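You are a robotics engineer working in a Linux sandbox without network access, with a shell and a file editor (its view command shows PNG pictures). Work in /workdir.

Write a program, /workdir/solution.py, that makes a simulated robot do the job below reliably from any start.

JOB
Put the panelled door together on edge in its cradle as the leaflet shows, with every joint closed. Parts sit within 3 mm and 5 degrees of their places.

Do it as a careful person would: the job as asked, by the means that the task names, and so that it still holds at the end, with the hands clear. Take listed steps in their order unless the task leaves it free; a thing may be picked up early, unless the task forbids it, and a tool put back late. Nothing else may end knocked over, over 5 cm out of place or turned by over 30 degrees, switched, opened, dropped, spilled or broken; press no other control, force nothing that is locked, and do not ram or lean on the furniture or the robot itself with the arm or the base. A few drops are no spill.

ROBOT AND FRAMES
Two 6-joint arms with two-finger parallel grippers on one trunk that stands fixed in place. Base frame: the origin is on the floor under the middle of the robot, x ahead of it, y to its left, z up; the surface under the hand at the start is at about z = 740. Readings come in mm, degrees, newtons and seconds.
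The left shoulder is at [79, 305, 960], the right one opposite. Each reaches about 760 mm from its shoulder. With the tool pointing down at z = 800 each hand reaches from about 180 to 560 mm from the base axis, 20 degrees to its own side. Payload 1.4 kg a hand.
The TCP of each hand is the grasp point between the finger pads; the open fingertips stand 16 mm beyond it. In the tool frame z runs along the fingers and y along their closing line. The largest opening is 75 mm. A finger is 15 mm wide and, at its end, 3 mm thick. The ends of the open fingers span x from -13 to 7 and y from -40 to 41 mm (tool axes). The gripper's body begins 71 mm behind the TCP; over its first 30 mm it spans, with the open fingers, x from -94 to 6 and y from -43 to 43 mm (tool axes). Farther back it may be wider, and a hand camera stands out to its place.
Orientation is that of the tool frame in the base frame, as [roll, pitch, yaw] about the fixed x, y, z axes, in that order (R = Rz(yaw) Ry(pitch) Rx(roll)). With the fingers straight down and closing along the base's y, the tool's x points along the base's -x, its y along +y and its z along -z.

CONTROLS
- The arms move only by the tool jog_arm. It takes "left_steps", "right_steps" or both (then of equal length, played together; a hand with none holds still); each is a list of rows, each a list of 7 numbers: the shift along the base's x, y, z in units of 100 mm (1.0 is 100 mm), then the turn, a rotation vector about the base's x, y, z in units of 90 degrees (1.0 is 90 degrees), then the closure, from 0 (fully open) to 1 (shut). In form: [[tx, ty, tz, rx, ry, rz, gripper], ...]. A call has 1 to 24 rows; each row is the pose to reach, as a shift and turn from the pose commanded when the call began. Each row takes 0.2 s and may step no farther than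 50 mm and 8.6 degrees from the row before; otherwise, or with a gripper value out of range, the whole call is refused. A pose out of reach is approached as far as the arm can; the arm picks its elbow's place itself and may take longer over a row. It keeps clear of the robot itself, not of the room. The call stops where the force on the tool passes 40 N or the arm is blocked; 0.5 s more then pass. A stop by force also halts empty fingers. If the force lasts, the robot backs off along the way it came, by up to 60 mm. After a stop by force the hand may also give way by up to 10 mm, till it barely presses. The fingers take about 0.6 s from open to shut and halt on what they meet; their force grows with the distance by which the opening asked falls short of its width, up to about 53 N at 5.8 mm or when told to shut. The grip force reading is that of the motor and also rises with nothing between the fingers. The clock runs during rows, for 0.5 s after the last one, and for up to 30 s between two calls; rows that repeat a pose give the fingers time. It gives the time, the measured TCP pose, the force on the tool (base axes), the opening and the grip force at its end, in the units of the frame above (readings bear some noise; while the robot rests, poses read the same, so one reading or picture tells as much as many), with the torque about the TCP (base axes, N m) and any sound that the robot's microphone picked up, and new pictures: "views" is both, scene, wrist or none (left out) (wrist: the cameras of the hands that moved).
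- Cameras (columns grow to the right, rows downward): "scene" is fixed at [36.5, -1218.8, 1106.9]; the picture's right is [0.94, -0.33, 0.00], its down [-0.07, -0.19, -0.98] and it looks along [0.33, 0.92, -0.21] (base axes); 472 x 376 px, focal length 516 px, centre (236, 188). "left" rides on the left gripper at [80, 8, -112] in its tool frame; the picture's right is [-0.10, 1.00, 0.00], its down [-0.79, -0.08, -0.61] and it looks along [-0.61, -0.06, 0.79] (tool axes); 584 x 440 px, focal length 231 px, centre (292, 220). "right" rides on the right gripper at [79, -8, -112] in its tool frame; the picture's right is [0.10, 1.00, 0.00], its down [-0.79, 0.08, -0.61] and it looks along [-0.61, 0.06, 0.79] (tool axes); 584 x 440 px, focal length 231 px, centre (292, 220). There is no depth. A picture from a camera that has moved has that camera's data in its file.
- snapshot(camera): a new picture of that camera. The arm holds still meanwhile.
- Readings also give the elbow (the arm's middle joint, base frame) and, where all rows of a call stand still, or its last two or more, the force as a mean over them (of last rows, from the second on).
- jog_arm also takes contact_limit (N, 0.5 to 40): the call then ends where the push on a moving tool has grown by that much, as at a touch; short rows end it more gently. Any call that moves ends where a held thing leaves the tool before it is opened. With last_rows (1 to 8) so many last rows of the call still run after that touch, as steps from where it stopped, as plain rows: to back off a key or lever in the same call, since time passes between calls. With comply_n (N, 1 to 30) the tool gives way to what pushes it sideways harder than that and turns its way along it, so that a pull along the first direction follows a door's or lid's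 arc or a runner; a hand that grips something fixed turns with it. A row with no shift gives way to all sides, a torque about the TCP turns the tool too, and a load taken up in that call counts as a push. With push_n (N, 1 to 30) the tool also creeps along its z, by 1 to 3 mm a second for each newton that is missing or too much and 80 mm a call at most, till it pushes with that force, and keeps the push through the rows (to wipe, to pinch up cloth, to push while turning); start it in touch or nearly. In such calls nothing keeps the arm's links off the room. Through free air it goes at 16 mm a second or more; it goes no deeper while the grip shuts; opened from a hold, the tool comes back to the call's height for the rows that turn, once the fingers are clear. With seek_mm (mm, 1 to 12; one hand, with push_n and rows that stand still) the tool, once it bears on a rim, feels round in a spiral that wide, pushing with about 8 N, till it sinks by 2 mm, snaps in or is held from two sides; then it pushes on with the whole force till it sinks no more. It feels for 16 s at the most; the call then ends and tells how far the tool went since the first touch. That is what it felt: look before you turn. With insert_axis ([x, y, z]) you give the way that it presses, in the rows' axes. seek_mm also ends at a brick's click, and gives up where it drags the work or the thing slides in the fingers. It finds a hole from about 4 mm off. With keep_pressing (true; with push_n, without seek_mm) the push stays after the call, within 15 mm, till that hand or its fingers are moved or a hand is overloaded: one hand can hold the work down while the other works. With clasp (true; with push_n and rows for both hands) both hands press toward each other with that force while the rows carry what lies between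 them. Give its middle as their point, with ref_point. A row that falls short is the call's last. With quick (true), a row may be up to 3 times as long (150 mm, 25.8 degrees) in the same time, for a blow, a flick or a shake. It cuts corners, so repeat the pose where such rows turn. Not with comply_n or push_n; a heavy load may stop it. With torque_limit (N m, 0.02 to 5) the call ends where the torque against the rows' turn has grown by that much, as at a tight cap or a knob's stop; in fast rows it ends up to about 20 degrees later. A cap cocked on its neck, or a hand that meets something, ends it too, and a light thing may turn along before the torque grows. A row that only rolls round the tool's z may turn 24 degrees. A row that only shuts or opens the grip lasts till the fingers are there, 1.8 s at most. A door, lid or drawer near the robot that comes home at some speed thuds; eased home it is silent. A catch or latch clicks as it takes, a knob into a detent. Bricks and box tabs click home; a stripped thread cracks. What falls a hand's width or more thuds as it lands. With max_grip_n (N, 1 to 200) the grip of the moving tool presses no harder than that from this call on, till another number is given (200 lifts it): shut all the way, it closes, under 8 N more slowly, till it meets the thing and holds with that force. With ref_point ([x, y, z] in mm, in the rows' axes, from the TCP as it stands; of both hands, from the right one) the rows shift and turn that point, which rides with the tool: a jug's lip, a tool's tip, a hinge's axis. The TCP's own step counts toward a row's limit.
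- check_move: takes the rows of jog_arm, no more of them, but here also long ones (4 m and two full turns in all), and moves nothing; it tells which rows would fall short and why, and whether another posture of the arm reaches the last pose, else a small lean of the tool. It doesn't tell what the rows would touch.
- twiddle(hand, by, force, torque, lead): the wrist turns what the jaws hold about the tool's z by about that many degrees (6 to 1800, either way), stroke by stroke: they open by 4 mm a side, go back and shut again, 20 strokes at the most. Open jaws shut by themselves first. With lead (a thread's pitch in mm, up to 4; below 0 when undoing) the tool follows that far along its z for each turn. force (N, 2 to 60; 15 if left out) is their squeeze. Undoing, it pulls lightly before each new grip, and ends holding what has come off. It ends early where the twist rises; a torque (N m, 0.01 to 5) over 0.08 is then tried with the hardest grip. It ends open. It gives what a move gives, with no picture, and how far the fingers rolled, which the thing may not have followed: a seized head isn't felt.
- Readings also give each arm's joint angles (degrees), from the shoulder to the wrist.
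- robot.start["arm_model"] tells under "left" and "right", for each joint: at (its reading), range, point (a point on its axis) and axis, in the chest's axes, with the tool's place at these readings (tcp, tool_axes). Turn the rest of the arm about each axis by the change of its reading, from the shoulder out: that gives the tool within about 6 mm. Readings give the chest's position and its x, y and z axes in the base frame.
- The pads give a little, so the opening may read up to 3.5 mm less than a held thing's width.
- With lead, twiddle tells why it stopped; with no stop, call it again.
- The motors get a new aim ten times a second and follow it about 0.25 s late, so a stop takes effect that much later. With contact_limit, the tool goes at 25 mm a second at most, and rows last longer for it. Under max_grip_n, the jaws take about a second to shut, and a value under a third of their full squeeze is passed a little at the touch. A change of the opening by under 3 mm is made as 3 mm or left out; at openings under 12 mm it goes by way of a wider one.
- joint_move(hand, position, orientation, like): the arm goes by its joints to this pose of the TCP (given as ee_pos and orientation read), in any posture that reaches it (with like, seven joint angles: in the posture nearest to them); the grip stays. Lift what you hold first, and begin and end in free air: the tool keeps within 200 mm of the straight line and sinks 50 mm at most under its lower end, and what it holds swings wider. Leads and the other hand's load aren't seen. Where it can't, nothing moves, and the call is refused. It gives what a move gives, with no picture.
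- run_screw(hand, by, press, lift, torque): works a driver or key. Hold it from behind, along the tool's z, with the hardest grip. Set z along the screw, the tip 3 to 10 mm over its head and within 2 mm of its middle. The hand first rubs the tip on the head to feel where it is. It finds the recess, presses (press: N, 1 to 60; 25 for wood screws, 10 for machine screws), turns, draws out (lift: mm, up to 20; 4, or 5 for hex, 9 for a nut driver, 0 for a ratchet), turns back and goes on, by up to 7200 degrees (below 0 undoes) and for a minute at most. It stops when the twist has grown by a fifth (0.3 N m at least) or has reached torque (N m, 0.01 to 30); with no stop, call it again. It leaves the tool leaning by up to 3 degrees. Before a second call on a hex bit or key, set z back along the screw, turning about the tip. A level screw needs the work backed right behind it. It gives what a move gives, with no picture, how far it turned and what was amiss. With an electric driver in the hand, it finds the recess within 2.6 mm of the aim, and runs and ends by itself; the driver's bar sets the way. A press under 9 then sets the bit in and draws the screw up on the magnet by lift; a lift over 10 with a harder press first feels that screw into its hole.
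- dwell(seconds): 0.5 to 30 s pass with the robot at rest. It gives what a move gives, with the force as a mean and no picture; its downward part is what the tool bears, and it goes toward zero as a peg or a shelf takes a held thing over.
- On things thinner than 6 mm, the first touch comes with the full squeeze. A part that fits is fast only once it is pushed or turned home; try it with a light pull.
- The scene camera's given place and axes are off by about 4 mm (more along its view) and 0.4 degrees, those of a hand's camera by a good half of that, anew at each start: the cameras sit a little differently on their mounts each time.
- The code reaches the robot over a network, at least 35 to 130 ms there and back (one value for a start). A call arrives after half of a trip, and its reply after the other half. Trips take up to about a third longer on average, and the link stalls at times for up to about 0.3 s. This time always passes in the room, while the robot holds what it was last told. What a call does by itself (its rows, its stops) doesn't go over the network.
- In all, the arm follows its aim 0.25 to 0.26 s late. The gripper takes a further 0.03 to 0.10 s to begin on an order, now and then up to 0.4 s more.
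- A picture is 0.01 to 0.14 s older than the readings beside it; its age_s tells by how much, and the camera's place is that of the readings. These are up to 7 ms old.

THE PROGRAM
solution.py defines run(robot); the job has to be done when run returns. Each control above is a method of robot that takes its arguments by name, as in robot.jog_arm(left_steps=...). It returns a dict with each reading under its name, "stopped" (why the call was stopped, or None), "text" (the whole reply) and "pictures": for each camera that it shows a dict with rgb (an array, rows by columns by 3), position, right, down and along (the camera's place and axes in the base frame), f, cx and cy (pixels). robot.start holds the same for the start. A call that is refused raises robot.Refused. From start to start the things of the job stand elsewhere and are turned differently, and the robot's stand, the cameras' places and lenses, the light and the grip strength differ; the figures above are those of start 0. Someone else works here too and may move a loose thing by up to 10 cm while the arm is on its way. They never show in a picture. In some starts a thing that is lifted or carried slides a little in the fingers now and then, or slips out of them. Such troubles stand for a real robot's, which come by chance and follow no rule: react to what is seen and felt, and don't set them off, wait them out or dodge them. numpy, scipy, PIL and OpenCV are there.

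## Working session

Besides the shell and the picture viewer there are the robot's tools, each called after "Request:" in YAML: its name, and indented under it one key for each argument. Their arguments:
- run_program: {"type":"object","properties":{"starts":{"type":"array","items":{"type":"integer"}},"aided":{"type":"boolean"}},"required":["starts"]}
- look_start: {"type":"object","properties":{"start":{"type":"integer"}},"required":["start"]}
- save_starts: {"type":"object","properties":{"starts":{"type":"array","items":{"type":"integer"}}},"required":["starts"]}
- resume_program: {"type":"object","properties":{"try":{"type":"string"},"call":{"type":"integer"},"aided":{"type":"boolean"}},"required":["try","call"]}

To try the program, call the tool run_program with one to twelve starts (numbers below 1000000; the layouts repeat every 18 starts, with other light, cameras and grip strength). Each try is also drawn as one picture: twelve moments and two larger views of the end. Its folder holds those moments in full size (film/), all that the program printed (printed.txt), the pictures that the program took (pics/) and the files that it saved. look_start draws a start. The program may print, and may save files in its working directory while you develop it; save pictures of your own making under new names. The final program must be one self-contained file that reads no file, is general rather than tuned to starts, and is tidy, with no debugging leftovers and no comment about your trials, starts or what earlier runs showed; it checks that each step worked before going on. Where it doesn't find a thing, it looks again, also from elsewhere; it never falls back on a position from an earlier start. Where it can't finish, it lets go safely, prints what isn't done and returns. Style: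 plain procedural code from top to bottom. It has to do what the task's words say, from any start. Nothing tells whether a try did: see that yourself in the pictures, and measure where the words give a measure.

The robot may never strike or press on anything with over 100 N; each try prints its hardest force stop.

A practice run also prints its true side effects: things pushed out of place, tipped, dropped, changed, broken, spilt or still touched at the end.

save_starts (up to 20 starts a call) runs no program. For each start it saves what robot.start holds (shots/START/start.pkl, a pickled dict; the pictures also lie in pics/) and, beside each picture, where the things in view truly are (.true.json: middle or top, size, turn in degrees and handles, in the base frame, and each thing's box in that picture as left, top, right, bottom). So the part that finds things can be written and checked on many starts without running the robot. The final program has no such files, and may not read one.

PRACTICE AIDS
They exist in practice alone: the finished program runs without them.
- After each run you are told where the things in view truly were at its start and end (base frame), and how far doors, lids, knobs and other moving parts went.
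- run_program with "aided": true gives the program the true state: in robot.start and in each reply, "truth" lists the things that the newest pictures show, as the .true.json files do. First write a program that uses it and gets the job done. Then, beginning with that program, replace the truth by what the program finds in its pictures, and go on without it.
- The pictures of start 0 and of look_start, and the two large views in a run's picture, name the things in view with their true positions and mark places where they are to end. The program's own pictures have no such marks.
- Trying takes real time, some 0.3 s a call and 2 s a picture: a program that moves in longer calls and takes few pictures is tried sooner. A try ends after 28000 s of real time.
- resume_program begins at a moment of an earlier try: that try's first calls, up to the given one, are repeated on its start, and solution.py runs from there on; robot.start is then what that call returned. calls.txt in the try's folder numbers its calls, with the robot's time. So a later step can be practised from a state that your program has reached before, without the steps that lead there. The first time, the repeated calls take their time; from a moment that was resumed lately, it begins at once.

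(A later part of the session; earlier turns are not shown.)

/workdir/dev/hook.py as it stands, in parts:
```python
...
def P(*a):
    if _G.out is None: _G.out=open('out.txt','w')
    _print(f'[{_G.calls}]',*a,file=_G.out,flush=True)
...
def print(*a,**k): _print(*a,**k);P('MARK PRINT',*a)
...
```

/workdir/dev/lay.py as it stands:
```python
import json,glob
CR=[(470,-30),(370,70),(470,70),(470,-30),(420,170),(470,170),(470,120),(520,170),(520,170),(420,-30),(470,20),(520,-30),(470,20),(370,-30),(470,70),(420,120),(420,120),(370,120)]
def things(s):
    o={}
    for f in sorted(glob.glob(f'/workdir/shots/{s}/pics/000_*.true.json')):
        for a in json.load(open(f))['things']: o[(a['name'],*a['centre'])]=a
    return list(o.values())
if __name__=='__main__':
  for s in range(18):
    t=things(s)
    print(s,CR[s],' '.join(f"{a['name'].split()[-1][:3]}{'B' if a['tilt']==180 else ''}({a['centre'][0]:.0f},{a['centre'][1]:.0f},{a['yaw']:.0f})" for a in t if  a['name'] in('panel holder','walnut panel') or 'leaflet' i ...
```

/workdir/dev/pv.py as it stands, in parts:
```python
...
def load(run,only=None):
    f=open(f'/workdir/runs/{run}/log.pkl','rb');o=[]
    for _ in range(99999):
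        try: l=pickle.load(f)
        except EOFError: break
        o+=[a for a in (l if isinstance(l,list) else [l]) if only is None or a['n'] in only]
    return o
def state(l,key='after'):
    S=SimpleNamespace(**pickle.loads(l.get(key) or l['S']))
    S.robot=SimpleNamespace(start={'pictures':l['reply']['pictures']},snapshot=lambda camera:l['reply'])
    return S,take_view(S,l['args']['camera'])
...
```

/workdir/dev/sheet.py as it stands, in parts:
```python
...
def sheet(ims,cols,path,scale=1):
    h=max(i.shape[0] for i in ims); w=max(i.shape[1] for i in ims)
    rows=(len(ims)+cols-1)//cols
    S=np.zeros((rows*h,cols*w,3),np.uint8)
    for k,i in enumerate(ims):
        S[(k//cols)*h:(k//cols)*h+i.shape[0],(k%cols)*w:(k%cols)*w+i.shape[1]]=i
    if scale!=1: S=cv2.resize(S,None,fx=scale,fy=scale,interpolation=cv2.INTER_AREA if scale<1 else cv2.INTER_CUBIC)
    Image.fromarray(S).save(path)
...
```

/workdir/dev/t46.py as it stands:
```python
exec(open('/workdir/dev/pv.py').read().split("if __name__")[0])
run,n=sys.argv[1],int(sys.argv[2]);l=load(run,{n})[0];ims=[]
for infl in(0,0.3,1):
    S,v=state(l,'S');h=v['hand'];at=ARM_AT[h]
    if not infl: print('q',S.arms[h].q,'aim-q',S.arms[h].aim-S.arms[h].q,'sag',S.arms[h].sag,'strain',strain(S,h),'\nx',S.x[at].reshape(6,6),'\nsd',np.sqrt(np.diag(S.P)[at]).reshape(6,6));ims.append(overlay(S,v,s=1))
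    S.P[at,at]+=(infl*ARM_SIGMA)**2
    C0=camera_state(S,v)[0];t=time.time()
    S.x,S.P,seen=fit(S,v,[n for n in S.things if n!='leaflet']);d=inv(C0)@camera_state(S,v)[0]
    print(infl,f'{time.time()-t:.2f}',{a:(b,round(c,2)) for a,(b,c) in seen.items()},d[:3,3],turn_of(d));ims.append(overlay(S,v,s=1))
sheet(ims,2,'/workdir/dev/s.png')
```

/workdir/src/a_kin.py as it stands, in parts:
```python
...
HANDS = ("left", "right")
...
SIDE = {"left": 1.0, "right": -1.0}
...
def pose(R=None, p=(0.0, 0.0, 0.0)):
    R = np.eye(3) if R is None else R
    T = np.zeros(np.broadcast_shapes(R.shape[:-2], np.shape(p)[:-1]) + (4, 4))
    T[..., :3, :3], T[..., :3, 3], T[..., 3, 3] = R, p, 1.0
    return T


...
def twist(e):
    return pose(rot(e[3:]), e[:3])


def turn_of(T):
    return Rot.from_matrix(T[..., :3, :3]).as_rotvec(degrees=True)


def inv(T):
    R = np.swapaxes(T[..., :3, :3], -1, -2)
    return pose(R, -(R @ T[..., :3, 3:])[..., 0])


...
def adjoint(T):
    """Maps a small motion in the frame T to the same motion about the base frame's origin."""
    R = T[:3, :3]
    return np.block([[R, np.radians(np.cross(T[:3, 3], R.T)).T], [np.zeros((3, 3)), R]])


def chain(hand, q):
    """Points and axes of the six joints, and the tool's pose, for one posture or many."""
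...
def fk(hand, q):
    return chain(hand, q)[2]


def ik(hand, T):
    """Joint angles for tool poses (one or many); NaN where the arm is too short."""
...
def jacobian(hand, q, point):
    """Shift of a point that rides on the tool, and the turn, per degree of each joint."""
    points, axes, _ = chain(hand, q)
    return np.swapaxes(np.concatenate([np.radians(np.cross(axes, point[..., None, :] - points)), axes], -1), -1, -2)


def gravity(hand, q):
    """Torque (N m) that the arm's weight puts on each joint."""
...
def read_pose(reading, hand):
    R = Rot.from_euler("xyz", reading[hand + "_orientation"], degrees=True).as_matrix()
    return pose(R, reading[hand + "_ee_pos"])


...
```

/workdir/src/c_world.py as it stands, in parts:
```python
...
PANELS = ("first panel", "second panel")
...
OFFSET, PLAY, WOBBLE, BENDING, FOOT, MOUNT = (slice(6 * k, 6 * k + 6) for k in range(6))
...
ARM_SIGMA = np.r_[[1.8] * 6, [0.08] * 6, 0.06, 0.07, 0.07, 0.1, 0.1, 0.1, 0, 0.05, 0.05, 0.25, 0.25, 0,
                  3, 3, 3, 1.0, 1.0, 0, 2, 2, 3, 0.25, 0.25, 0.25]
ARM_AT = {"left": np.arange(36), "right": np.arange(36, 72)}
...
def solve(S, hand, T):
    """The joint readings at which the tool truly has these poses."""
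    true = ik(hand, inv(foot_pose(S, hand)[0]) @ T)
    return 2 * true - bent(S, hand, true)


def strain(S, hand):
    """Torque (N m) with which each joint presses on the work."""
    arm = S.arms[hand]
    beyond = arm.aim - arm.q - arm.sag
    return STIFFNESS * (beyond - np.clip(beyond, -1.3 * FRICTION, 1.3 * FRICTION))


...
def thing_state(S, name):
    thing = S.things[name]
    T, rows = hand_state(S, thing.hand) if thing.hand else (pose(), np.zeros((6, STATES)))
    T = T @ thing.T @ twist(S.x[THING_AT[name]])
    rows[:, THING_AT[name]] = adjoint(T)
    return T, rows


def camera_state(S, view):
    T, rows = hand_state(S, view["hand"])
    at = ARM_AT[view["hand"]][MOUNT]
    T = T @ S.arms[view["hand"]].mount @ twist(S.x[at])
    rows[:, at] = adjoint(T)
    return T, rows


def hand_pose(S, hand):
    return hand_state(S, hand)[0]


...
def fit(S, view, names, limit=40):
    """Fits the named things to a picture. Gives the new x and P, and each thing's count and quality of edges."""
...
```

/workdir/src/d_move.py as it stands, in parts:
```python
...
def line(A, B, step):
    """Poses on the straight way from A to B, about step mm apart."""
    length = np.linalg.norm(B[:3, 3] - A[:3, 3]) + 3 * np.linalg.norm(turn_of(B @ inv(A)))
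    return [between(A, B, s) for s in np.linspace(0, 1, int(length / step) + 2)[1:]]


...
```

View /workdir/dev/s.png

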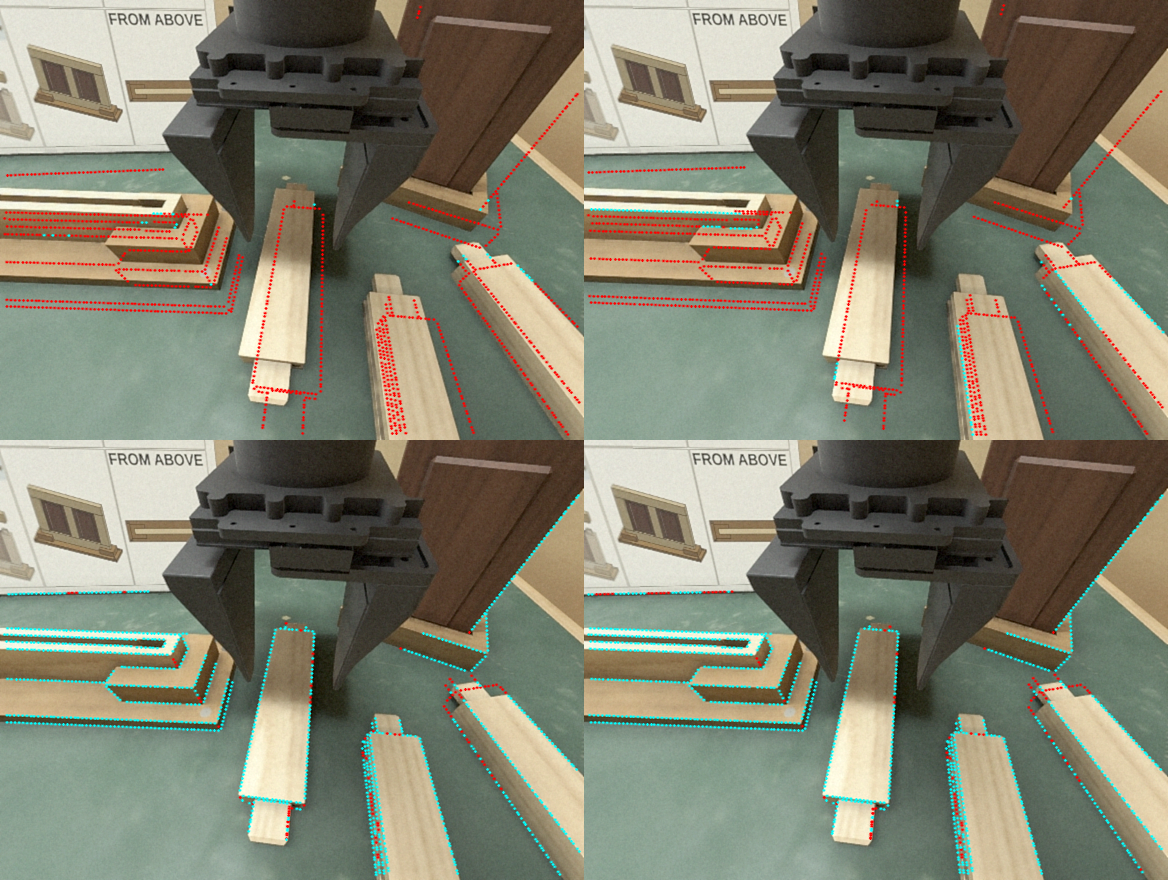

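```bash
cd /workdir && cat > dev/t47.py <<'EOF'
# extracts independent camera poses (relative to the cradle) of a run's looks
exec(open('/workdir/dev/pv.py').read().split("if __name__")[0])
os.makedirs('/workdir/dev/cam',exist_ok=True)
for run in sys.argv[1:]:
    out=[];last={}
    for l in load(run):
        if l['name']!='snapshot' or 'after' not in l: continue
        S,v=state(l);h=v['hand'];a=S.arms[h]
        if 'cradle' not in S.things or not S.sorted: continue
        if h in last and np.abs(last[h]-a.q).max()<3 : continue
        if np.abs(strain(S,h)).max()>0.05: continue
        names=[n for n,t in S.things.items() if n!='leaflet' and not t.hand and n not in S.missing and (n not in S.done or n=='bottom stile') and n not in PANELS]
        at=ARM_AT[h][MOUNT];S.P[at,at]+=np.array([6,6,6,1.5,1.5,1.5])**2
        S.x,S.P,seen=fit(S,v,names)
        n=sum(c for c,q in seen.values())
        if n<120 or sum(c*q for c,q in seen.values())/n<0.58: continue
        last[h]=a.q
        C,r=camera_state(S,v);K,rk=thing_state(S,'cradle');A=adjoint(inv(C))@(r-rk)
        out.append(dict(n=l['n'],h=h,q=a.q,lash=a.lash,M=inv(K)@C,cov=A@S.P@A.T,mount=a.mount,K=K,holds=a.holds,aim=a.aim))
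    pickle.dump(out,open(f'/workdir/dev/cam/{run}.pkl','wb'));print(run,len(out),flush=True)
EOF
export OMP_NUM_THREADS=1 OPENBLAS_NUM_THREADS=1; (timeout 560 python3 dev/t47.py 032_start38 032_start41 032_start43 032_start45 032_start62 031_start36 031_start37 031_start39 &  timeout 560 python3 dev/t47.py 032_start47 032_start52 032_start55 032_start67 031_start44 031_start49 031_start50 032_start40; wait) 2>&1 | tr '\n' ';'
```

```text
032_start38 26;032_start47 49;032_start41 25;032_start52 26;032_start43 35;032_start55 23;032_start45 45;032_start62 81;032_start67 35;031_start44 38;031_start36 32;031_start49 20;031_start37 16;031_start39 20;031_start50 34;032_start40 18;
```

```bash
cd /workdir && cat > dev/t48.py <<'EOF'
exec(open('/workdir/dev/base.py').read())
def setup(D,h):
    D=[d for d in D if d['h']==h]
    if len(D)<8: return None
    rows=[]
    for d in D:
        q=d['q'];C=fk(h,q)@d['mount'];Ct=d['K']@d['M']
        # nonlinear refinement about a crude offset fit is done by the caller
        rows.append((q,d['lash'],Ct,d['cov'],d['mount'],d['n']))
    return rows
def terms(h,q,lash,which):
    g=gravity(h,q);r=np.radians(q);o={'off':(np.eye(6),[2.5]*6),'play':(np.diag(lash),[.12]*6),'bend':(np.diag(g),[.01,.05,.05,.35,.35,.01])}
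    if 'scale' in which: o['scale']=(np.diag(q-np.array([0,30,90,30,90,0]))/100,[which['scale']]*6)
    for k in(1,2,3,4):
        if f'h{k}' in which: o[f's{k}']=(np.diag(np.sin(k*r)),[which[f'h{k}']]*6);o[f'c{k}']=(np.diag(np.cos(k*r)),[which[f'h{k}']]*6)
    if 'gsign' in which: o['gs']=(np.diag(np.tanh(g/.1)),[which['gsign']]*6)
    if 'cross' in which:
        for j in range(1,6): o[f'x{j}']=(np.roll(np.diag(q-np.array([0,30,90,30,90,0])),j,0)/100,[which['cross']]*6)
    return o
def fitit(h,rows,which):
    sig=np.concatenate([s for _,s in terms(h,rows[0][0],rows[0][1],which).values()]+[[8,8,4,1,1,1],[2,2,3,.25,.25,.25]]+([[which['link']]*3+[which['link']/4]*3]*5 if 'link' in which else []));e=np.zeros(len(sig))
    foot=pose(None,(60,300*SIDE[h],900))
    for it in range(4):
        A=[];b=[];ld=0
        for q,lash,Ct,cov,mount,n in rows:
            B=np.hstack([m for m,_ in terms(h,q,lash,which).values()]);k=B.shape[1];qq=q+B@e[:k]
            base=foot@twist(e[k:k+6])@inv(foot);C=base@fk(h,qq)@mount@twist(e[k+6:k+12])
            J=adjoint(inv(C))@adjoint(base)@jacobian(h,qq,np.zeros(3));d=inv(C)@Ct;r=np.r_[d[:3,3],turn_of(d)]
            F=[J@B,adjoint(inv(C))@adjoint(foot),np.eye(6)]
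            if 'link' in which:
                pts,ax,_=chain(h,qq);L=[]
                for j in range(5):
                    u=pts[j+1]-pts[j] if j<4 else ax[5];u=u-(u@ax[j])*ax[j];u/=np.linalg.norm(u)
                    L.append(adjoint(inv(C))@adjoint(pose(np.array([u,ax[j],np.cross(u,ax[j])]).T,pts[j])))
                L=np.hstack(L);F.append(L);r=r-L@e[k+12:]
            W=cov+J@np.diag(ARM_SIGMA[WOBBLE]**2)@J.T+np.diag([.4,.4,.4,.05,.05,.05])**2
            Lc=np.linalg.cholesky(W);A.append(np.linalg.solve(Lc,np.hstack(F)));b.append(np.linalg.solve(Lc,r))
        A=np.vstack(A)*sig;b=np.concatenate(b);H=A.T@A+np.eye(len(sig));de=np.linalg.solve(H,A.T@b-e/sig);e=e+de*sig
    res=(b-A@de).reshape(-1,6)
    return (res**2).sum()+((e/sig)**2).sum()+np.linalg.slogdet(H)[1],(res**2).sum(1),e
if __name__=='__main__':
    data=[(os.path.basename(f)[:-4],h,setup(pickle.load(open(f,'rb')),h)) for f in sorted(glob.glob('/workdir/dev/cam/*.pkl')) for h in HANDS];data=[d for d in data if d[2]]
    print(sum(len(d[2]) for d in data)*6)
    for which in eval(sys.argv[1]):
        R=[fitit(h,rows,which) for _,h,rows in data];print(which,round(sum(r[0] for r in R)),'chi2',round(sum(r[1].sum() for r in R)),flush=True)
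EOF
timeout 550 python3 dev/t48.py "[{}, {'scale':1},{'h1':.5},{'h2':.3},{'h3':.2},{'gsign':.3},{'cross':.5},{'link':1},{'scale':1,'h1':.5,'h2':.3,'link':1}]"
```

```text
3048
{} 9053 chi2 5299
{'scale': 1} 8963 chi2 4782
{'h1': 0.5} 8705 chi2 4274
{'h2': 0.3} 8674 chi2 4161
{'h3': 0.2} 8717 chi2 4229
{'gsign': 0.3} 8942 chi2 5085
{'cross': 0.5} 8721 chi2 3444
{'link': 1} 8650 chi2 4200
{'scale': 1, 'h1': 0.5, 'h2': 0.3, 'link': 1} 8683 chi2 3267
```

```bash
cd /workdir && cat > dev/t49.py <<'EOF'
exec(open('/workdir/dev/t48.py').read().split("if __name__")[0])
data=[(os.path.basename(f)[:-4],h,setup(pickle.load(open(f,'rb')),h)) for f in sorted(glob.glob('/workdir/dev/cam/*.pkl')) for h in HANDS];data=[d for d in data if d[2]]
al=[]
for run,h,rows in data:
    c,r,e=fitit(h,rows,{});print(run,int(run.split('start')[1])%18,h,len(rows),'med %.1f max %.0f'%(np.median(r),r.max()),'off',e[:6].round(1),'bend',e[13:17].round(2))
    al+=[(x,run,h,row[5],row[0].round(0),gravity(h,row[0])[2:5]) for x,row in zip(r,rows)]
for a in sorted(al,key=lambda a:-a[0])[:12]: print(round(a[0]),*a[1:])
EOF
timeout 550 python3 dev/t49.py
```

```text
031_start36 0 left 12 med 3.0 max 6 off [-0.8  0.5  0.3  3.3 -0.9 -2.6] bend [0.04 0.01 0.19 0.34]
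031_start36 0 right 20 med 2.6 max 8 off [ 0.2  0.9 -0.2  0.7 -1.3  1. ] bend [0.01 0.07 0.36 0.78]
031_start37 1 right 11 med 3.8 max 9 off [-0.2  0.4  0.  -2.5  0.4  3.6] bend [ 0.05 -0.    0.42  0.66]
031_start39 3 right 15 med 4.4 max 23 off [-0.7  1.2  0.3 -1.2 -1.6  0.4] bend [ 0.   -0.05  0.27  0.87]
031_start44 8 left 12 med 3.7 max 20 off [ 0.5  0.6 -0.3  4.4  0.5  0.8] bend [0.   0.01 0.24 0.58]
031_start44 8 right 26 med 10.2 max 299 off [-1.2  1.1 -1.3  5.8 -1.5 -0.3] bend [-0.01  0.07  0.14  0.57]
031_start49 13 right 15 med 5.6 max 11 off [-0.6  2.2  0.3  0.5  0.2 -0.8] bend [-0.01 -0.02  0.43  0.03]
031_start50 14 left 16 med 3.1 max 11 off [ 0.1  0.6  0.1  0.1  0.2 -1.8] bend [0.03 0.02 0.09 0.62]
031_start50 14 right 18 med 2.7 max 10 off [-0.5  0.2  0.1  0.7 -0.6 -4. ] bend [0.01 0.04 0.43 0.59]
032_start38 2 left 11 med 9.3 max 17 off [-1.5  0.3  0.4  1.9  0.5 -0.7] bend [ 0.02  0.03 -0.06  0.56]
032_start38 2 right 15 med 3.2 max 20 off [ 1.3  1.   0.2 -4.3 -1.  -2.1] bend [ 0.01 -0.03  0.4   0.73]
032_start40 4 left 10 med 1.6 max 8 off [-1.4  0.4  0.7  1.8 -1.2 -0.4] bend [ 0.02 -0.02  0.26  0.34]
032_start40 4 right 8 med 1.2 max 6 off [ 1.5  0.7 -0.6 -1.   1.2  2.7] bend [0.03 0.02 0.2  0.27]
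032_start41 5 left 15 med 2.0 max 20 off [-0.1  0.5  0.2 -0.4 -1.8  2. ] bend [ 0.04 -0.01  0.25  0.57]
032_start41 5 right 10 med 2.3 max 6 off [ 0.1  1.   0.1 -1.3  1.1 -0.3] bend [ 0.02 -0.    0.2   0.73]
032_start43 7 left 17 med 3.2 max 6 off [ 0.3  0.1  0.1  2.2  1.7 -1.2] bend [0.03 0.01 0.29 0.47]
032_start43 7 right 18 med 4.1 max 21 off [ 0.1  0.2  0.1  1.4 -0.3  1.4] bend [0.07 0.02 0.53 0.56]
032_start45 9 left 19 med 1.4 max 3 off [ 0.2  0.7 -0.3  1.7 -0.1 -2.5] bend [ 0.02 -0.02  0.18  0.44]
032_start45 9 right 26 med 2.5 max 18 off [-0.8  0.9 -0.4  2.  -2.6  4.4] bend [0.03 0.02 0.49 0.72]
032_start47 11 left 19 med 4.2 max 33 off [ 0.1 -0.   0.5  0.7 -1.   1.8] bend [ 0.03 -0.01  0.09  0.61]
032_start47 11 right 30 med 7.8 max 18 off [-0.8  1.3  0.3  0.9 -2.1 -1.2] bend [-0.   -0.    0.26  0.37]
032_start52 16 left 10 med 1.6 max 9 off [ 1.4  0.4 -0.3  2.8  1.1  3.5] bend [0.01 0.02 0.33 0.57]
032_start52 16 right 16 med 3.0 max 13 off [-0.8  0.8  0.2  3.9 -0.6 -3.5] bend [0.02 0.01 0.42 0.7 ]
032_start55 1 left 11 med 2.7 max 6 off [ 0.7 -0.3 -0.3 -1.4  1.7  0.4] bend [ 0.03 -0.    0.42  0.34]
032_start55 1 right 12 med 3.5 max 11 off [-0.3  0.3  0.  -2.2  0.3  3.8] bend [ 0.05 -0.01  0.3   0.54]
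032_start62 8 left 23 med 9.2 max 69 off [ 0.2  0.7 -0.1  4.1  0.9  0.6] bend [0.01 0.01 0.32 0.53]
032_start62 8 right 58 med 23.5 max 288 off [-0.5  0.7 -1.6  6.  -0.8 -0.5] bend [0.05 0.04 0.37 0.21]
032_start67 13 left 12 med 46.6 max 84 off [ 1.9  0.3  1.4 -1.8  1.4  1.4] bend [ 0.04 -0.06  0.31  0.51]
032_start67 13 right 23 med 8.4 max 98 off [-0.8 -0.2  0.1  2.   0.2 -1.3] bend [ 0.08 -0.    0.41  0.97]
299 031_start44 right 162 [29. 72. 30. 67. 94. 32.] [ 5.62  0.28 -0.  ]
288 032_start62 right 80 [29. 69. 37. 64. 94. 33.] [ 5.58  0.24 -0.  ]
141 032_start62 right 231 [31. 68. 40. 71. 89. 36.] [ 5.29 -0.04  0.06]
116 032_start62 right 482 [30. 64. 48. 67. 88. 40.] [ 5.27 -0.02  0.06]
98 032_start67 right 754 [  0. -16. 109.  60.  61.  10.] [5.9  0.64 0.27]
84 032_start67 left 744 [ -9.   7. 144.   5.  84. -11.] [4.22 0.59 0.05]
79 032_start62 right 570 [33. 53. 68. 51. 95. 44.] [ 5.32  0.21 -0.  ]
70 032_start62 right 211 [31. 67. 41. 71. 88. 35.] [ 5.3  -0.03  0.06]
69 032_start62 left 174 [ 39.  23. 114. -18. 122.  21.] [ 5.78  1.33 -0.15]
69 032_start67 left 738 [ 50.  -6. 111.  45. 103.  57.] [ 6.12  0.78 -0.07]
65 032_start67 left 702 [ 71.  -7. 135. -15. 122.  78.] [ 6.33  1.45 -0.1 ]
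54 032_start67 left 253 [ 42. -10. 120.  32.  80.  28.] [6.25 0.95 0.11]
```

```bash
cd /workdir && cat > dev/t50.py <<'EOF'
exec(open('/workdir/dev/t48.py').read().split("if __name__")[0])
data=[(os.path.basename(f)[:-4],h,setup(pickle.load(open(f,'rb')),h)) for f in sorted(glob.glob('/workdir/dev/cam/*.pkl')) for h in HANDS];data=[d for d in data if d[2]]
pts=[]
for run,h,rows in data:
    if 'start67' in run: continue
    good=rows
    for _ in range(2):
        c,r,e=fitit(h,good,{});good=[g for g,x in zip(good,r) if x<max(20,np.percentile(r,75))]
    foot=pose(None,(60,300*SIDE[h],900))
    for q,lash,Ct,cov,mount,n in rows:
        B=np.hstack([m for m,_ in terms(h,q,lash,{}).values()]);qq=q+B@e[:18]
        base=foot@twist(e[18:24])@inv(foot);C=base@fk(h,qq)@mount@twist(e[24:30])
        J=adjoint(inv(C))@adjoint(base)@jacobian(h,qq,np.zeros(3));d=inv(C)@Ct;r=np.r_[d[:3,3],turn_of(d)]
        W=np.linalg.inv(cov+np.diag([.4,.4,.4,.05,.05,.05])**2);dq=np.linalg.solve(J.T@W@J+np.eye(6),J.T@W@r)
        pts.append((int(run.split('start')[1])%18==8 and h=='right',q,gravity(h,q),dq,dq+e[12:18]*gravity(h,q)))
        if np.abs(dq).max()>.8: print(run,h,n,q.round(0),'g',gravity(h,q)[1:5],'dq',dq,'r',r)
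ims=[]
for j in range(6):
  for kind in(0,1):
    im=np.full((260,400,3),255,'u1');xs=np.array([p[1][j] if kind else p[2][j] for p in pts]);lo,hi=xs.min()-1e-3,xs.max()+1e-3
    for y in range(-2,3): cv2.line(im,(0,130-50*y),(400,130-50*y),(220,)*3)
    for p,x in zip(pts,xs): cv2.circle(im,(int(10+380*(x-lo)/(hi-lo)),int(130-50*(p[3][j]))),2,(255,0,0) if p[0] else (0,0,0),-1)
    cv2.putText(im,f"J{j+1} vs {'q' if kind else 'g'} {lo:.1f}..{hi:.1f}",(5,15),0,.5,(0,0,255));ims.append(im)
sheet(ims,4,'/workdir/dev/s.png')
EOF
timeout 550 python3 dev/t50.py
```

```text
031_start39 right 168 [-12.  33.  83.  54.  48. -77.] g [10.22  5.5   0.26  0.35] dq [-0.21 -0.86  0.85  0.15  0.14 -0.07] r [ 3.83  2.32 -2.66  0.16 -0.19  0.06]
031_start44 left 125 [  7.  34. 105.  19.  77.  97.] g [9.89 5.03 0.62 0.18] dq [ 0.04  0.46 -1.54  1.93  0.16  0.03] r [-6.92 -0.04 -1.22 -0.32  1.54  0.79]
031_start44 right 155 [30. 67. 40. 62. 94. 33.] g [13.66  5.57  0.24 -0.01] dq [ 0.24 -1.11  2.42 -0.8   0.32  0.18] r [-0.43 -4.22 -2.89  0.09 -0.32 -0.36]
031_start44 right 158 [29. 71. 37. 62. 94. 33.] g [13.86  5.56  0.23 -0.01] dq [ 0.29 -1.86  3.79 -1.4   0.24  0.18] r [-0.78 -5.28 -4.64 -0.02 -0.23 -0.34]
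031_start44 right 162 [29. 72. 30. 67. 94. 32.] g [13.94  5.62  0.28 -0.  ] dq [ 0.09 -4.06  8.31 -3.   -0.11  0.11] r [ -5.44 -10.79  -9.1   -0.22  -0.03  -0.18]
032_start43 left 363 [-12.   2. 145.  -9.  69.  79.] g [5.28 4.91 1.04 0.21] dq [ 0.1  -0.14 -0.41  0.89  0.32  0.06] r [-3.27 -0.47 -0.12 -0.25  0.75  0.36]
032_start43 right 223 [ 61.  36.  90.   1. 134. 106.] g [11.36  6.17  1.22 -0.22] dq [-0.36  0.14 -0.31 -0.09 -1.22 -0.21] r [ 2.07  0.72  1.11  1.04 -0.33 -0.03]
032_start47 left 84 [ 10.  27. 111.  26.  66.  37.] g [8.73 4.81 0.38 0.27] dq [ 0.3  -1.22  1.82 -0.92  0.2   0.82] r [ 0.23 -4.95 -4.37 -0.29  0.24 -0.32]
032_start47 left 130 [ -0.  53.  62.  46.  62. -16.] g [12.67  5.7   0.46  0.25] dq [ 0.01 -1.4   2.64 -1.12  0.07  0.39] r [-3.57 -3.27 -4.24  0.01  0.29 -0.27]
032_start47 right 112 [ 37.  51.  62.  42. 114.  17.] g [12.69  5.9   0.62 -0.21] dq [ 0.08 -0.42  0.82 -0.24 -0.07 -0.12] r [-0.33 -1.04 -2.    0.12  0.22 -0.15]
032_start47 right 161 [-22.  52.  71.  59.  95. -28.] g [11.78  4.91 -0.14 -0.08] dq [-0.11  0.6  -1.1   0.6  -0.1  -0.13] r [-2.27  1.49  0.98  0.09  0.19  0.09]
032_start47 right 165 [-22.  53.  74.  56.  94. -28.] g [11.75  4.76 -0.15 -0.08] dq [-0.13  0.48 -1.01  0.46 -0.04 -0.08] r [-2.28  1.55  0.74 -0.04  0.02  0.05]
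032_start47 right 739 [ -2. -29. 122.  53.  86.  -8.] g [1.83 6.13 0.89 0.03] dq [ 0.79 -0.5   0.35 -0.13  0.6   0.89] r [ 4.02 -0.81 -1.08 -0.19 -0.37 -0.  ]
032_start62 left 174 [ 39.  23. 114. -18. 122.  21.] g [ 9.25  5.78  1.33 -0.15] dq [ 0.67  0.2  -0.68  0.84 -0.16 -0.25] r [-3.95  2.31 -1.86  0.38 -0.94  0.24]
032_start62 right 80 [29. 69. 37. 64. 94. 33.] g [13.74  5.58  0.24 -0.  ] dq [-0.2  -0.79  3.49 -0.42  0.09  0.13] r [-4.79 -8.83 -1.    1.56 -0.96 -0.53]
032_start62 right 208 [ 24.  33.  86.  51.  92. 104.] g [10.22  5.5   0.32  0.05] dq [-0.57 -0.56  0.86 -0.22 -0.07 -0.11] r [-1.86  3.65  2.75  0.04 -0.21  0.41]
032_start62 right 211 [31. 67. 41. 71. 88. 35.] g [13.37  5.3  -0.03  0.06] dq [-0.68 -0.65  1.27 -0.46 -0.03 -0.05] r [-5.02  0.08  0.53 -0.16 -0.29  0.52]
032_start62 right 231 [31. 68. 40. 71. 89. 36.] g [13.4   5.29 -0.04  0.06] dq [-0.85 -1.    1.56 -0.38 -0.06 -0.21] r [-6.82  1.01 -0.74 -0.19 -0.25  0.55]
032_start62 right 236 [31. 68. 45. 66. 88. 36.] g [13.37  5.24 -0.03  0.06] dq [-0.6  -0.5   1.   -0.56 -0.07 -0.03] r [-3.99  0.7   1.1  -0.2  -0.18  0.55]
032_start62 right 246 [31. 67. 41. 71. 89. 36.] g [13.39  5.32 -0.01  0.06] dq [-0.39 -0.68  1.01 -0.36 -0.04 -0.08] r [-3.27  0.15 -0.77 -0.28 -0.05  0.31]
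032_start62 right 249 [31. 68. 44. 66. 88. 36.] g [13.42  5.28 -0.01  0.06] dq [-0.31 -0.65  1.28 -0.51  0.02 -0.07] r [-3.02 -0.91 -0.19 -0.15 -0.14  0.17]
032_start62 right 318 [31. 69. 37. 72. 88. 37.] g [13.52  5.35  0.01  0.06] dq [-0.06 -0.5   0.99 -0.28  0.01  0.03] r [-1.39 -1.68 -0.75 -0.1  -0.07  0.03]
032_start62 right 331 [31. 69. 36. 73. 89. 37.] g [13.52  5.36  0.01  0.06] dq [-0.04 -0.39  0.87 -0.29 -0.11 -0.  ] r [-1.18 -1.84 -0.48 -0.08  0.07  0.06]
032_start62 right 382 [31. 69. 37. 73. 88. 38.] g [13.51  5.34 -0.    0.06] dq [-0.06 -0.43  0.87 -0.43 -0.12 -0.08] r [-1.27 -1.41 -0.3  -0.18  0.18  0.07]
032_start62 right 404 [30. 68. 45. 66. 89. 38.] g [13.38  5.25 -0.02  0.06] dq [ 0.07  0.41 -0.98  0.23 -0.01  0.05] r [ 1.72  1.66  0.52 -0.11  0.11  0.07]
032_start62 right 435 [31. 69. 36. 72. 88. 39.] g [13.57  5.37  0.02  0.06] dq [ 0.04 -0.56  1.23 -0.35 -0.01  0.06] r [-1.17 -2.7  -0.99 -0.08 -0.03 -0.05]
032_start62 right 482 [30. 64. 48. 67. 88. 40.] g [13.17  5.27 -0.02  0.06] dq [ 0.64  0.88 -1.61  0.34 -0.13  0.15] r [ 5.97  0.54  0.37  0.21  0.38 -0.25]
032_start62 right 494 [30. 68. 45. 66. 88. 40.] g [13.39  5.24 -0.03  0.06] dq [ 0.16  0.44 -0.94  0.24  0.03 -0.07] r [ 1.72  0.88  0.48 -0.08  0.18 -0.15]
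032_start62 right 509 [30. 68. 44. 66. 88. 40.] g [13.42  5.28 -0.01  0.06] dq [ 0.1   0.31 -0.81  0.38  0.13 -0.26] r [ 0.67  1.21 -0.16 -0.01  0.13 -0.32]
032_start62 right 522 [30. 67. 46. 65. 88. 41.] g [13.34  5.26 -0.01  0.06] dq [ 0.31  0.58 -1.17  0.21 -0.01 -0.18] r [ 2.76  0.55  0.54 -0.12  0.4  -0.29]
032_start62 right 537 [30. 67. 47. 65. 88. 41.] g [13.32  5.24 -0.02  0.06] dq [ 0.25  0.55 -1.03  0.31 -0.01 -0.19] r [ 2.07  0.47  0.42  0.04  0.3  -0.32]
032_start62 right 570 [33. 53. 68. 51. 95. 44.] g [12.31  5.32  0.21 -0.  ] dq [ 0.31  0.95 -1.87  0.79 -0.03 -0.16] r [ 3.95  2.39  0.75  0.15  0.31 -0.32]
032_start62 right 572 [32. 55. 69. 47. 95. 44.] g [12.41  5.22  0.2  -0.  ] dq [ 0.3   0.69 -1.6   0.85 -0.07 -0.17] r [ 3.26  2.09 -0.28  0.13  0.33 -0.32]
032_start62 right 585 [ 31.  25.  76.  74.  86. -93.] g [ 9.13  5.48  0.14 -0.03] dq [ 0.97  1.2  -1.51  0.58 -0.07  0.85] r [-6.42  3.26  3.96 -0.23  0.44  0.23]
032_start62 right 588 [32. 53. 68. 50. 95. 44.] g [12.3   5.34  0.22  0.  ] dq [ 0.1   0.77 -1.61  0.71 -0.03 -0.1 ] r [ 2.77  2.8   0.98  0.08  0.15 -0.11]
032_start62 right 592 [32. 55. 69. 47. 95. 44.] g [12.38  5.22  0.21 -0.  ] dq [ 0.02  0.58 -1.27  0.71 -0.03 -0.09] r [ 1.66  2.34  0.67  0.13  0.05 -0.09]
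```

View /workdir/dev/s.png

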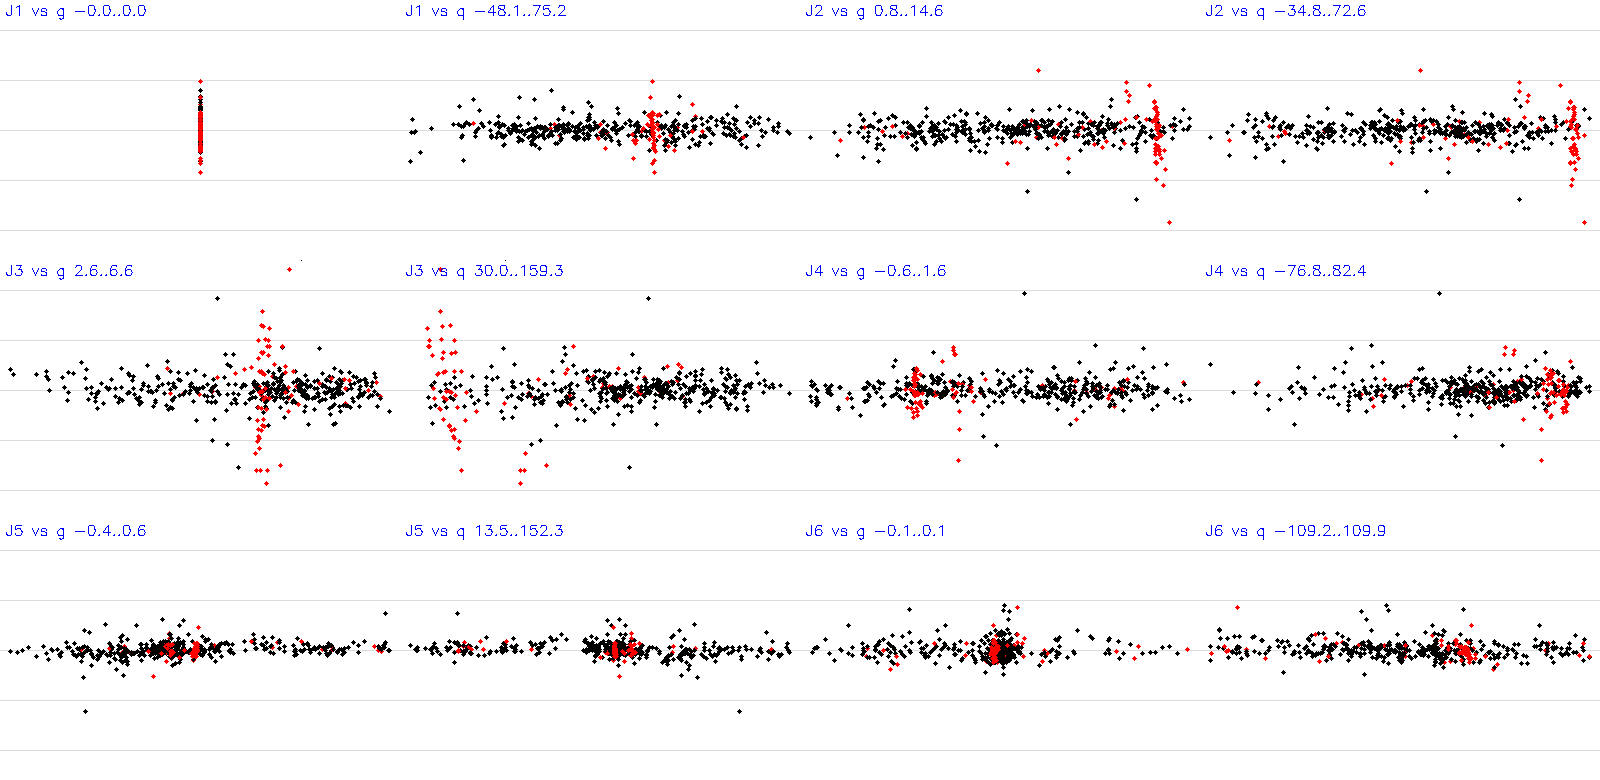

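```bash
cd /workdir && cat > dev/t51.py <<'EOF'
exec(open('/workdir/dev/pv.py').read().split("if __name__")[0])
run=sys.argv[1];h=sys.argv[4]
for l in load(run,set(range(int(sys.argv[2]),int(sys.argv[3])+1))):
    r=l['reply']
    if l['name']=='snapshot':
        S,v=state(l);print(l['n'],'snap',l['args']['camera'],S.arms[h].q,r['pictures'][l['args']['camera']].get('age_s'),'tcp',hand_pose(S,h)[:3,3],'n rows')
    else: print(l['n'],len(l['args'].get(h+'_steps',[])),r[h+'_joint angles'],ik(h,read_pose(r,h)),r[h+'_ee_pos'],r[h+'_force'],r[h+'_torque'],r[h+'_width'])
EOF
python3 dev/t51.py 031_start44 152 164 right; python3 dev/t51.py 032_start62 78 81 right; python3 dev/pv.py 031_start44 155,158,162 3 1
```

```text
152 3 [-46.4, -7.2, 0.0, 100.3, 65.5, 91.5, 0.8] [-46.33  -7.13 100.25  65.51  91.52   0.81] [251.8, -506.4, 1028.8] [1.3, -0.3, -1.8] [0.0, -0.06, 0.06] 54.0
153 15 [10.2, 28.6, 0.0, 70.7, 65.4, 96.2, 26.6] [10.25 28.6  70.72 65.43 96.28 26.6 ] [476.4, -223.3, 968.0] [-7.1, -1.3, -3.2] [-0.08, -0.02, 0.03] 54.0
154 15 [29.9, 67.5, 0.0, 40.2, 62.2, 94.2, 33.2] [29.93 67.45 40.22 62.16 94.22 33.16] [506.4, -29.4, 799.7] [-8.4, -4.2, -0.7] [0.0, -0.08, -0.06] 54.0
155 snap right [29.97 67.3  40.24 62.02 94.28 33.22] 0.094 tcp [490.31 -45.46 798.74] n rows
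156 5 [29.4, 70.3, 0.0, 37.3, 61.7, 94.2, 33.0] [29.42 70.15 37.53 61.57 94.22 32.98] [514.9, -30.1, 788.2] [-11.2, -4.4, -0.1] [-0.05, -0.01, -0.07] 54.0
157 4 [29.4, 71.3, 0.0, 36.5, 62.0, 94.2, 32.7] [29.36 71.24 36.63 61.98 94.22 32.69] [514.3, -31.3, 782.5] [-4.4, -0.7, 0.6] [-0.01, -0.05, -0.06] 54.0
158 snap right [29.37 71.15 36.74 61.91 94.23 32.66] 0.087 tcp [496.81 -47.39 781.49] n rows
159 6 [29.3, 74.5, 0.0, 35.5, 60.0, 94.2, 32.5] [29.25 74.55 35.48 60.03 94.16 32.51] [517.1, -30.8, 758.4] [-7.9, -3.6, 1.3] [-0.07, 0.0, 0.0] 54.0
160 3 [29.1, 74.3, 0.0, 36.1, 59.6, 94.1, 32.4] [29.13 74.33 35.9  59.67 94.1  32.38] [517.8, -31.6, 758.5] [-11.0, -4.9, 2.5] [-0.04, 0.0, -0.05] 35.5
161 7 [29.1, 71.5, 0.0, 30.1, 66.4, 93.9, 32.2] [29.12 71.68 29.88 66.5  93.99 32.27] [522.7, -28.7, 808.7] [-8.1, -4.2, -0.1] [-0.01, -0.06, -0.05] 35.5
162 snap right [29.13 71.55 30.02 66.5  93.96 32.26] 0.094 tcp [505.87 -44.91 806.9 ] n rows
163 19 [20.3, 34.1, 0.0, 96.0, 23.4, 36.3, 97.1] [20.28 34.12 95.89 23.45 36.3  97.07] [436.5, 9.6, 946.6] [6.4, 2.2, -1.3] [-0.14, -0.02, -0.02] 35.5
164 0 [20.3, 34.1, 0.0, 96.0, 23.2, 36.3, 97.2] [20.27 34.14 95.82 23.48 36.26 97.03] [436.7, 9.6, 946.9] [6.3, 1.6, -0.6] [-0.12, 0.01, -0.02] 35.5
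78 15 [10.9, 28.6, 0.0, 70.2, 65.8, 96.6, 27.1] [10.87 28.65 70.13 65.85 96.5  27.08] [476.3, -219.0, 970.3] [-8.0, -1.3, -3.4] [-0.08, -0.04, 0.05] 54.1
79 15 [29.5, 68.5, 0.0, 36.9, 64.2, 94.0, 33.0] [29.48 68.48 36.86 64.23 93.99 32.99] [511.1, -30.8, 805.6] [-8.8, -3.8, -0.6] [0.0, -0.08, -0.06] 54.1
80 snap right [29.5  68.54 36.77 64.28 94.   32.97] 0.085 tcp [491.99 -45.37 802.14] n rows
81 16 [36.6, 59.1, 0.0, 49.0, 63.1, 91.3, -42.5] [ 36.59  59.17  48.89  63.16  91.29 -42.47] [483.6, -27.2, 834.7] [5.6, 4.5, -0.9] [-0.06, 0.01, -0.06] 54.1
```

View /workdir/dev/s.png

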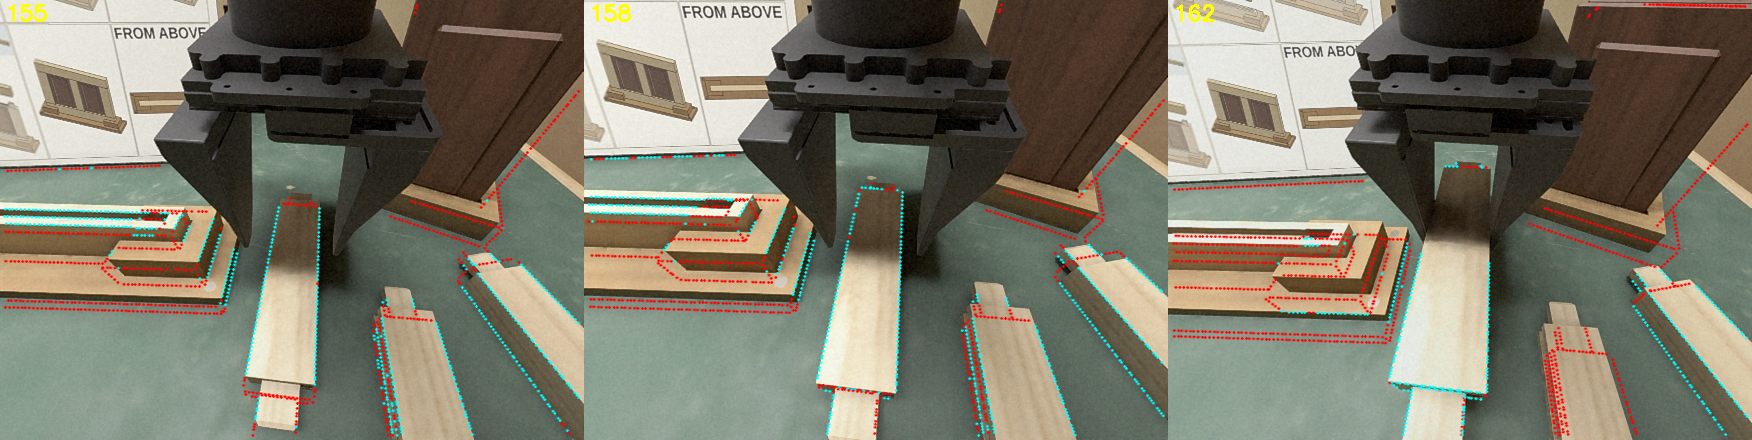

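```bash
cd /workdir && python3 dev/t46.py 031_start44 162 2>&1 | tail -5 | cut -c1-400; for n in 155 158; do python3 dev/t46.py 031_start44 $n 2>/dev/null | tail -1 | cut -c150-400; done;  python3 dev/t46.py 031_start44 162 >/dev/null 2>&1
```

```text
 [2.8  2.12 0.8  0.09 0.12  nan]
 [0.54 0.46 0.3  0.05 0.15 0.19]]
0 0.14 {'bottom stile': (159, np.float64(0.14)), 'first rail': (127, np.float64(0.74)), 'cradle': (235, np.float64(0.12)), 'holder': (70, np.float64(0.01)), 'first panel': (32, np.float64(0.02)), 'second panel': (58, np.float64(0.66)), 'second rail': (105, np.float64(0.56)), 'muntin': (108, np.float64(0.04))} [-0.5  -0.71  0.5 ] [-0.06 -0.05 -0.47]
0.3 0.23 {'bottom stile': (163, np.float64(0.64)), 'first rail': (129, np.float64(0.75)), 'cradle': (227, np.float64(0.76)), 'holder': (59, np.float64(0.93)), 'first panel': (35, np.float64(0.95)), 'second rail': (113, np.float64(0.53)), 'muntin': (129, np.float64(0.54))} [-2.42 -9.03 -7.59] [ 0.66 -0.26 -0.38]
1 0.30 {'bottom stile': (163, np.float64(0.66)), 'first rail': (127, np.float64(0.75)), 'cradle': (226, np.float64(0.8)), 'holder': (60, np.float64(0.93)), 'first panel': (37, np.float64(0.96)), 'second rail': (114, np.float64(0.52)), 'muntin': (129, np.float64(0.53))} [ -3.01 -10.4   -8.12] [ 0.21 -0.19 -0.39]
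.9)), 'first panel': (35, np.float64(0.92)), 'second rail': (118, np.float64(0.61)), 'muntin': (145, np.float64(0.59))} [-2.39 -5.17 -2.01] [ 0.68 -0.21 -0.25]
0.83)), 'first panel': (31, np.float64(0.95)), 'second rail': (104, np.float64(0.47)), 'muntin': (153, np.float64(0.5))} [-0.79 -4.55 -4.87] [ 0.25 -0.08 -0.33]
```

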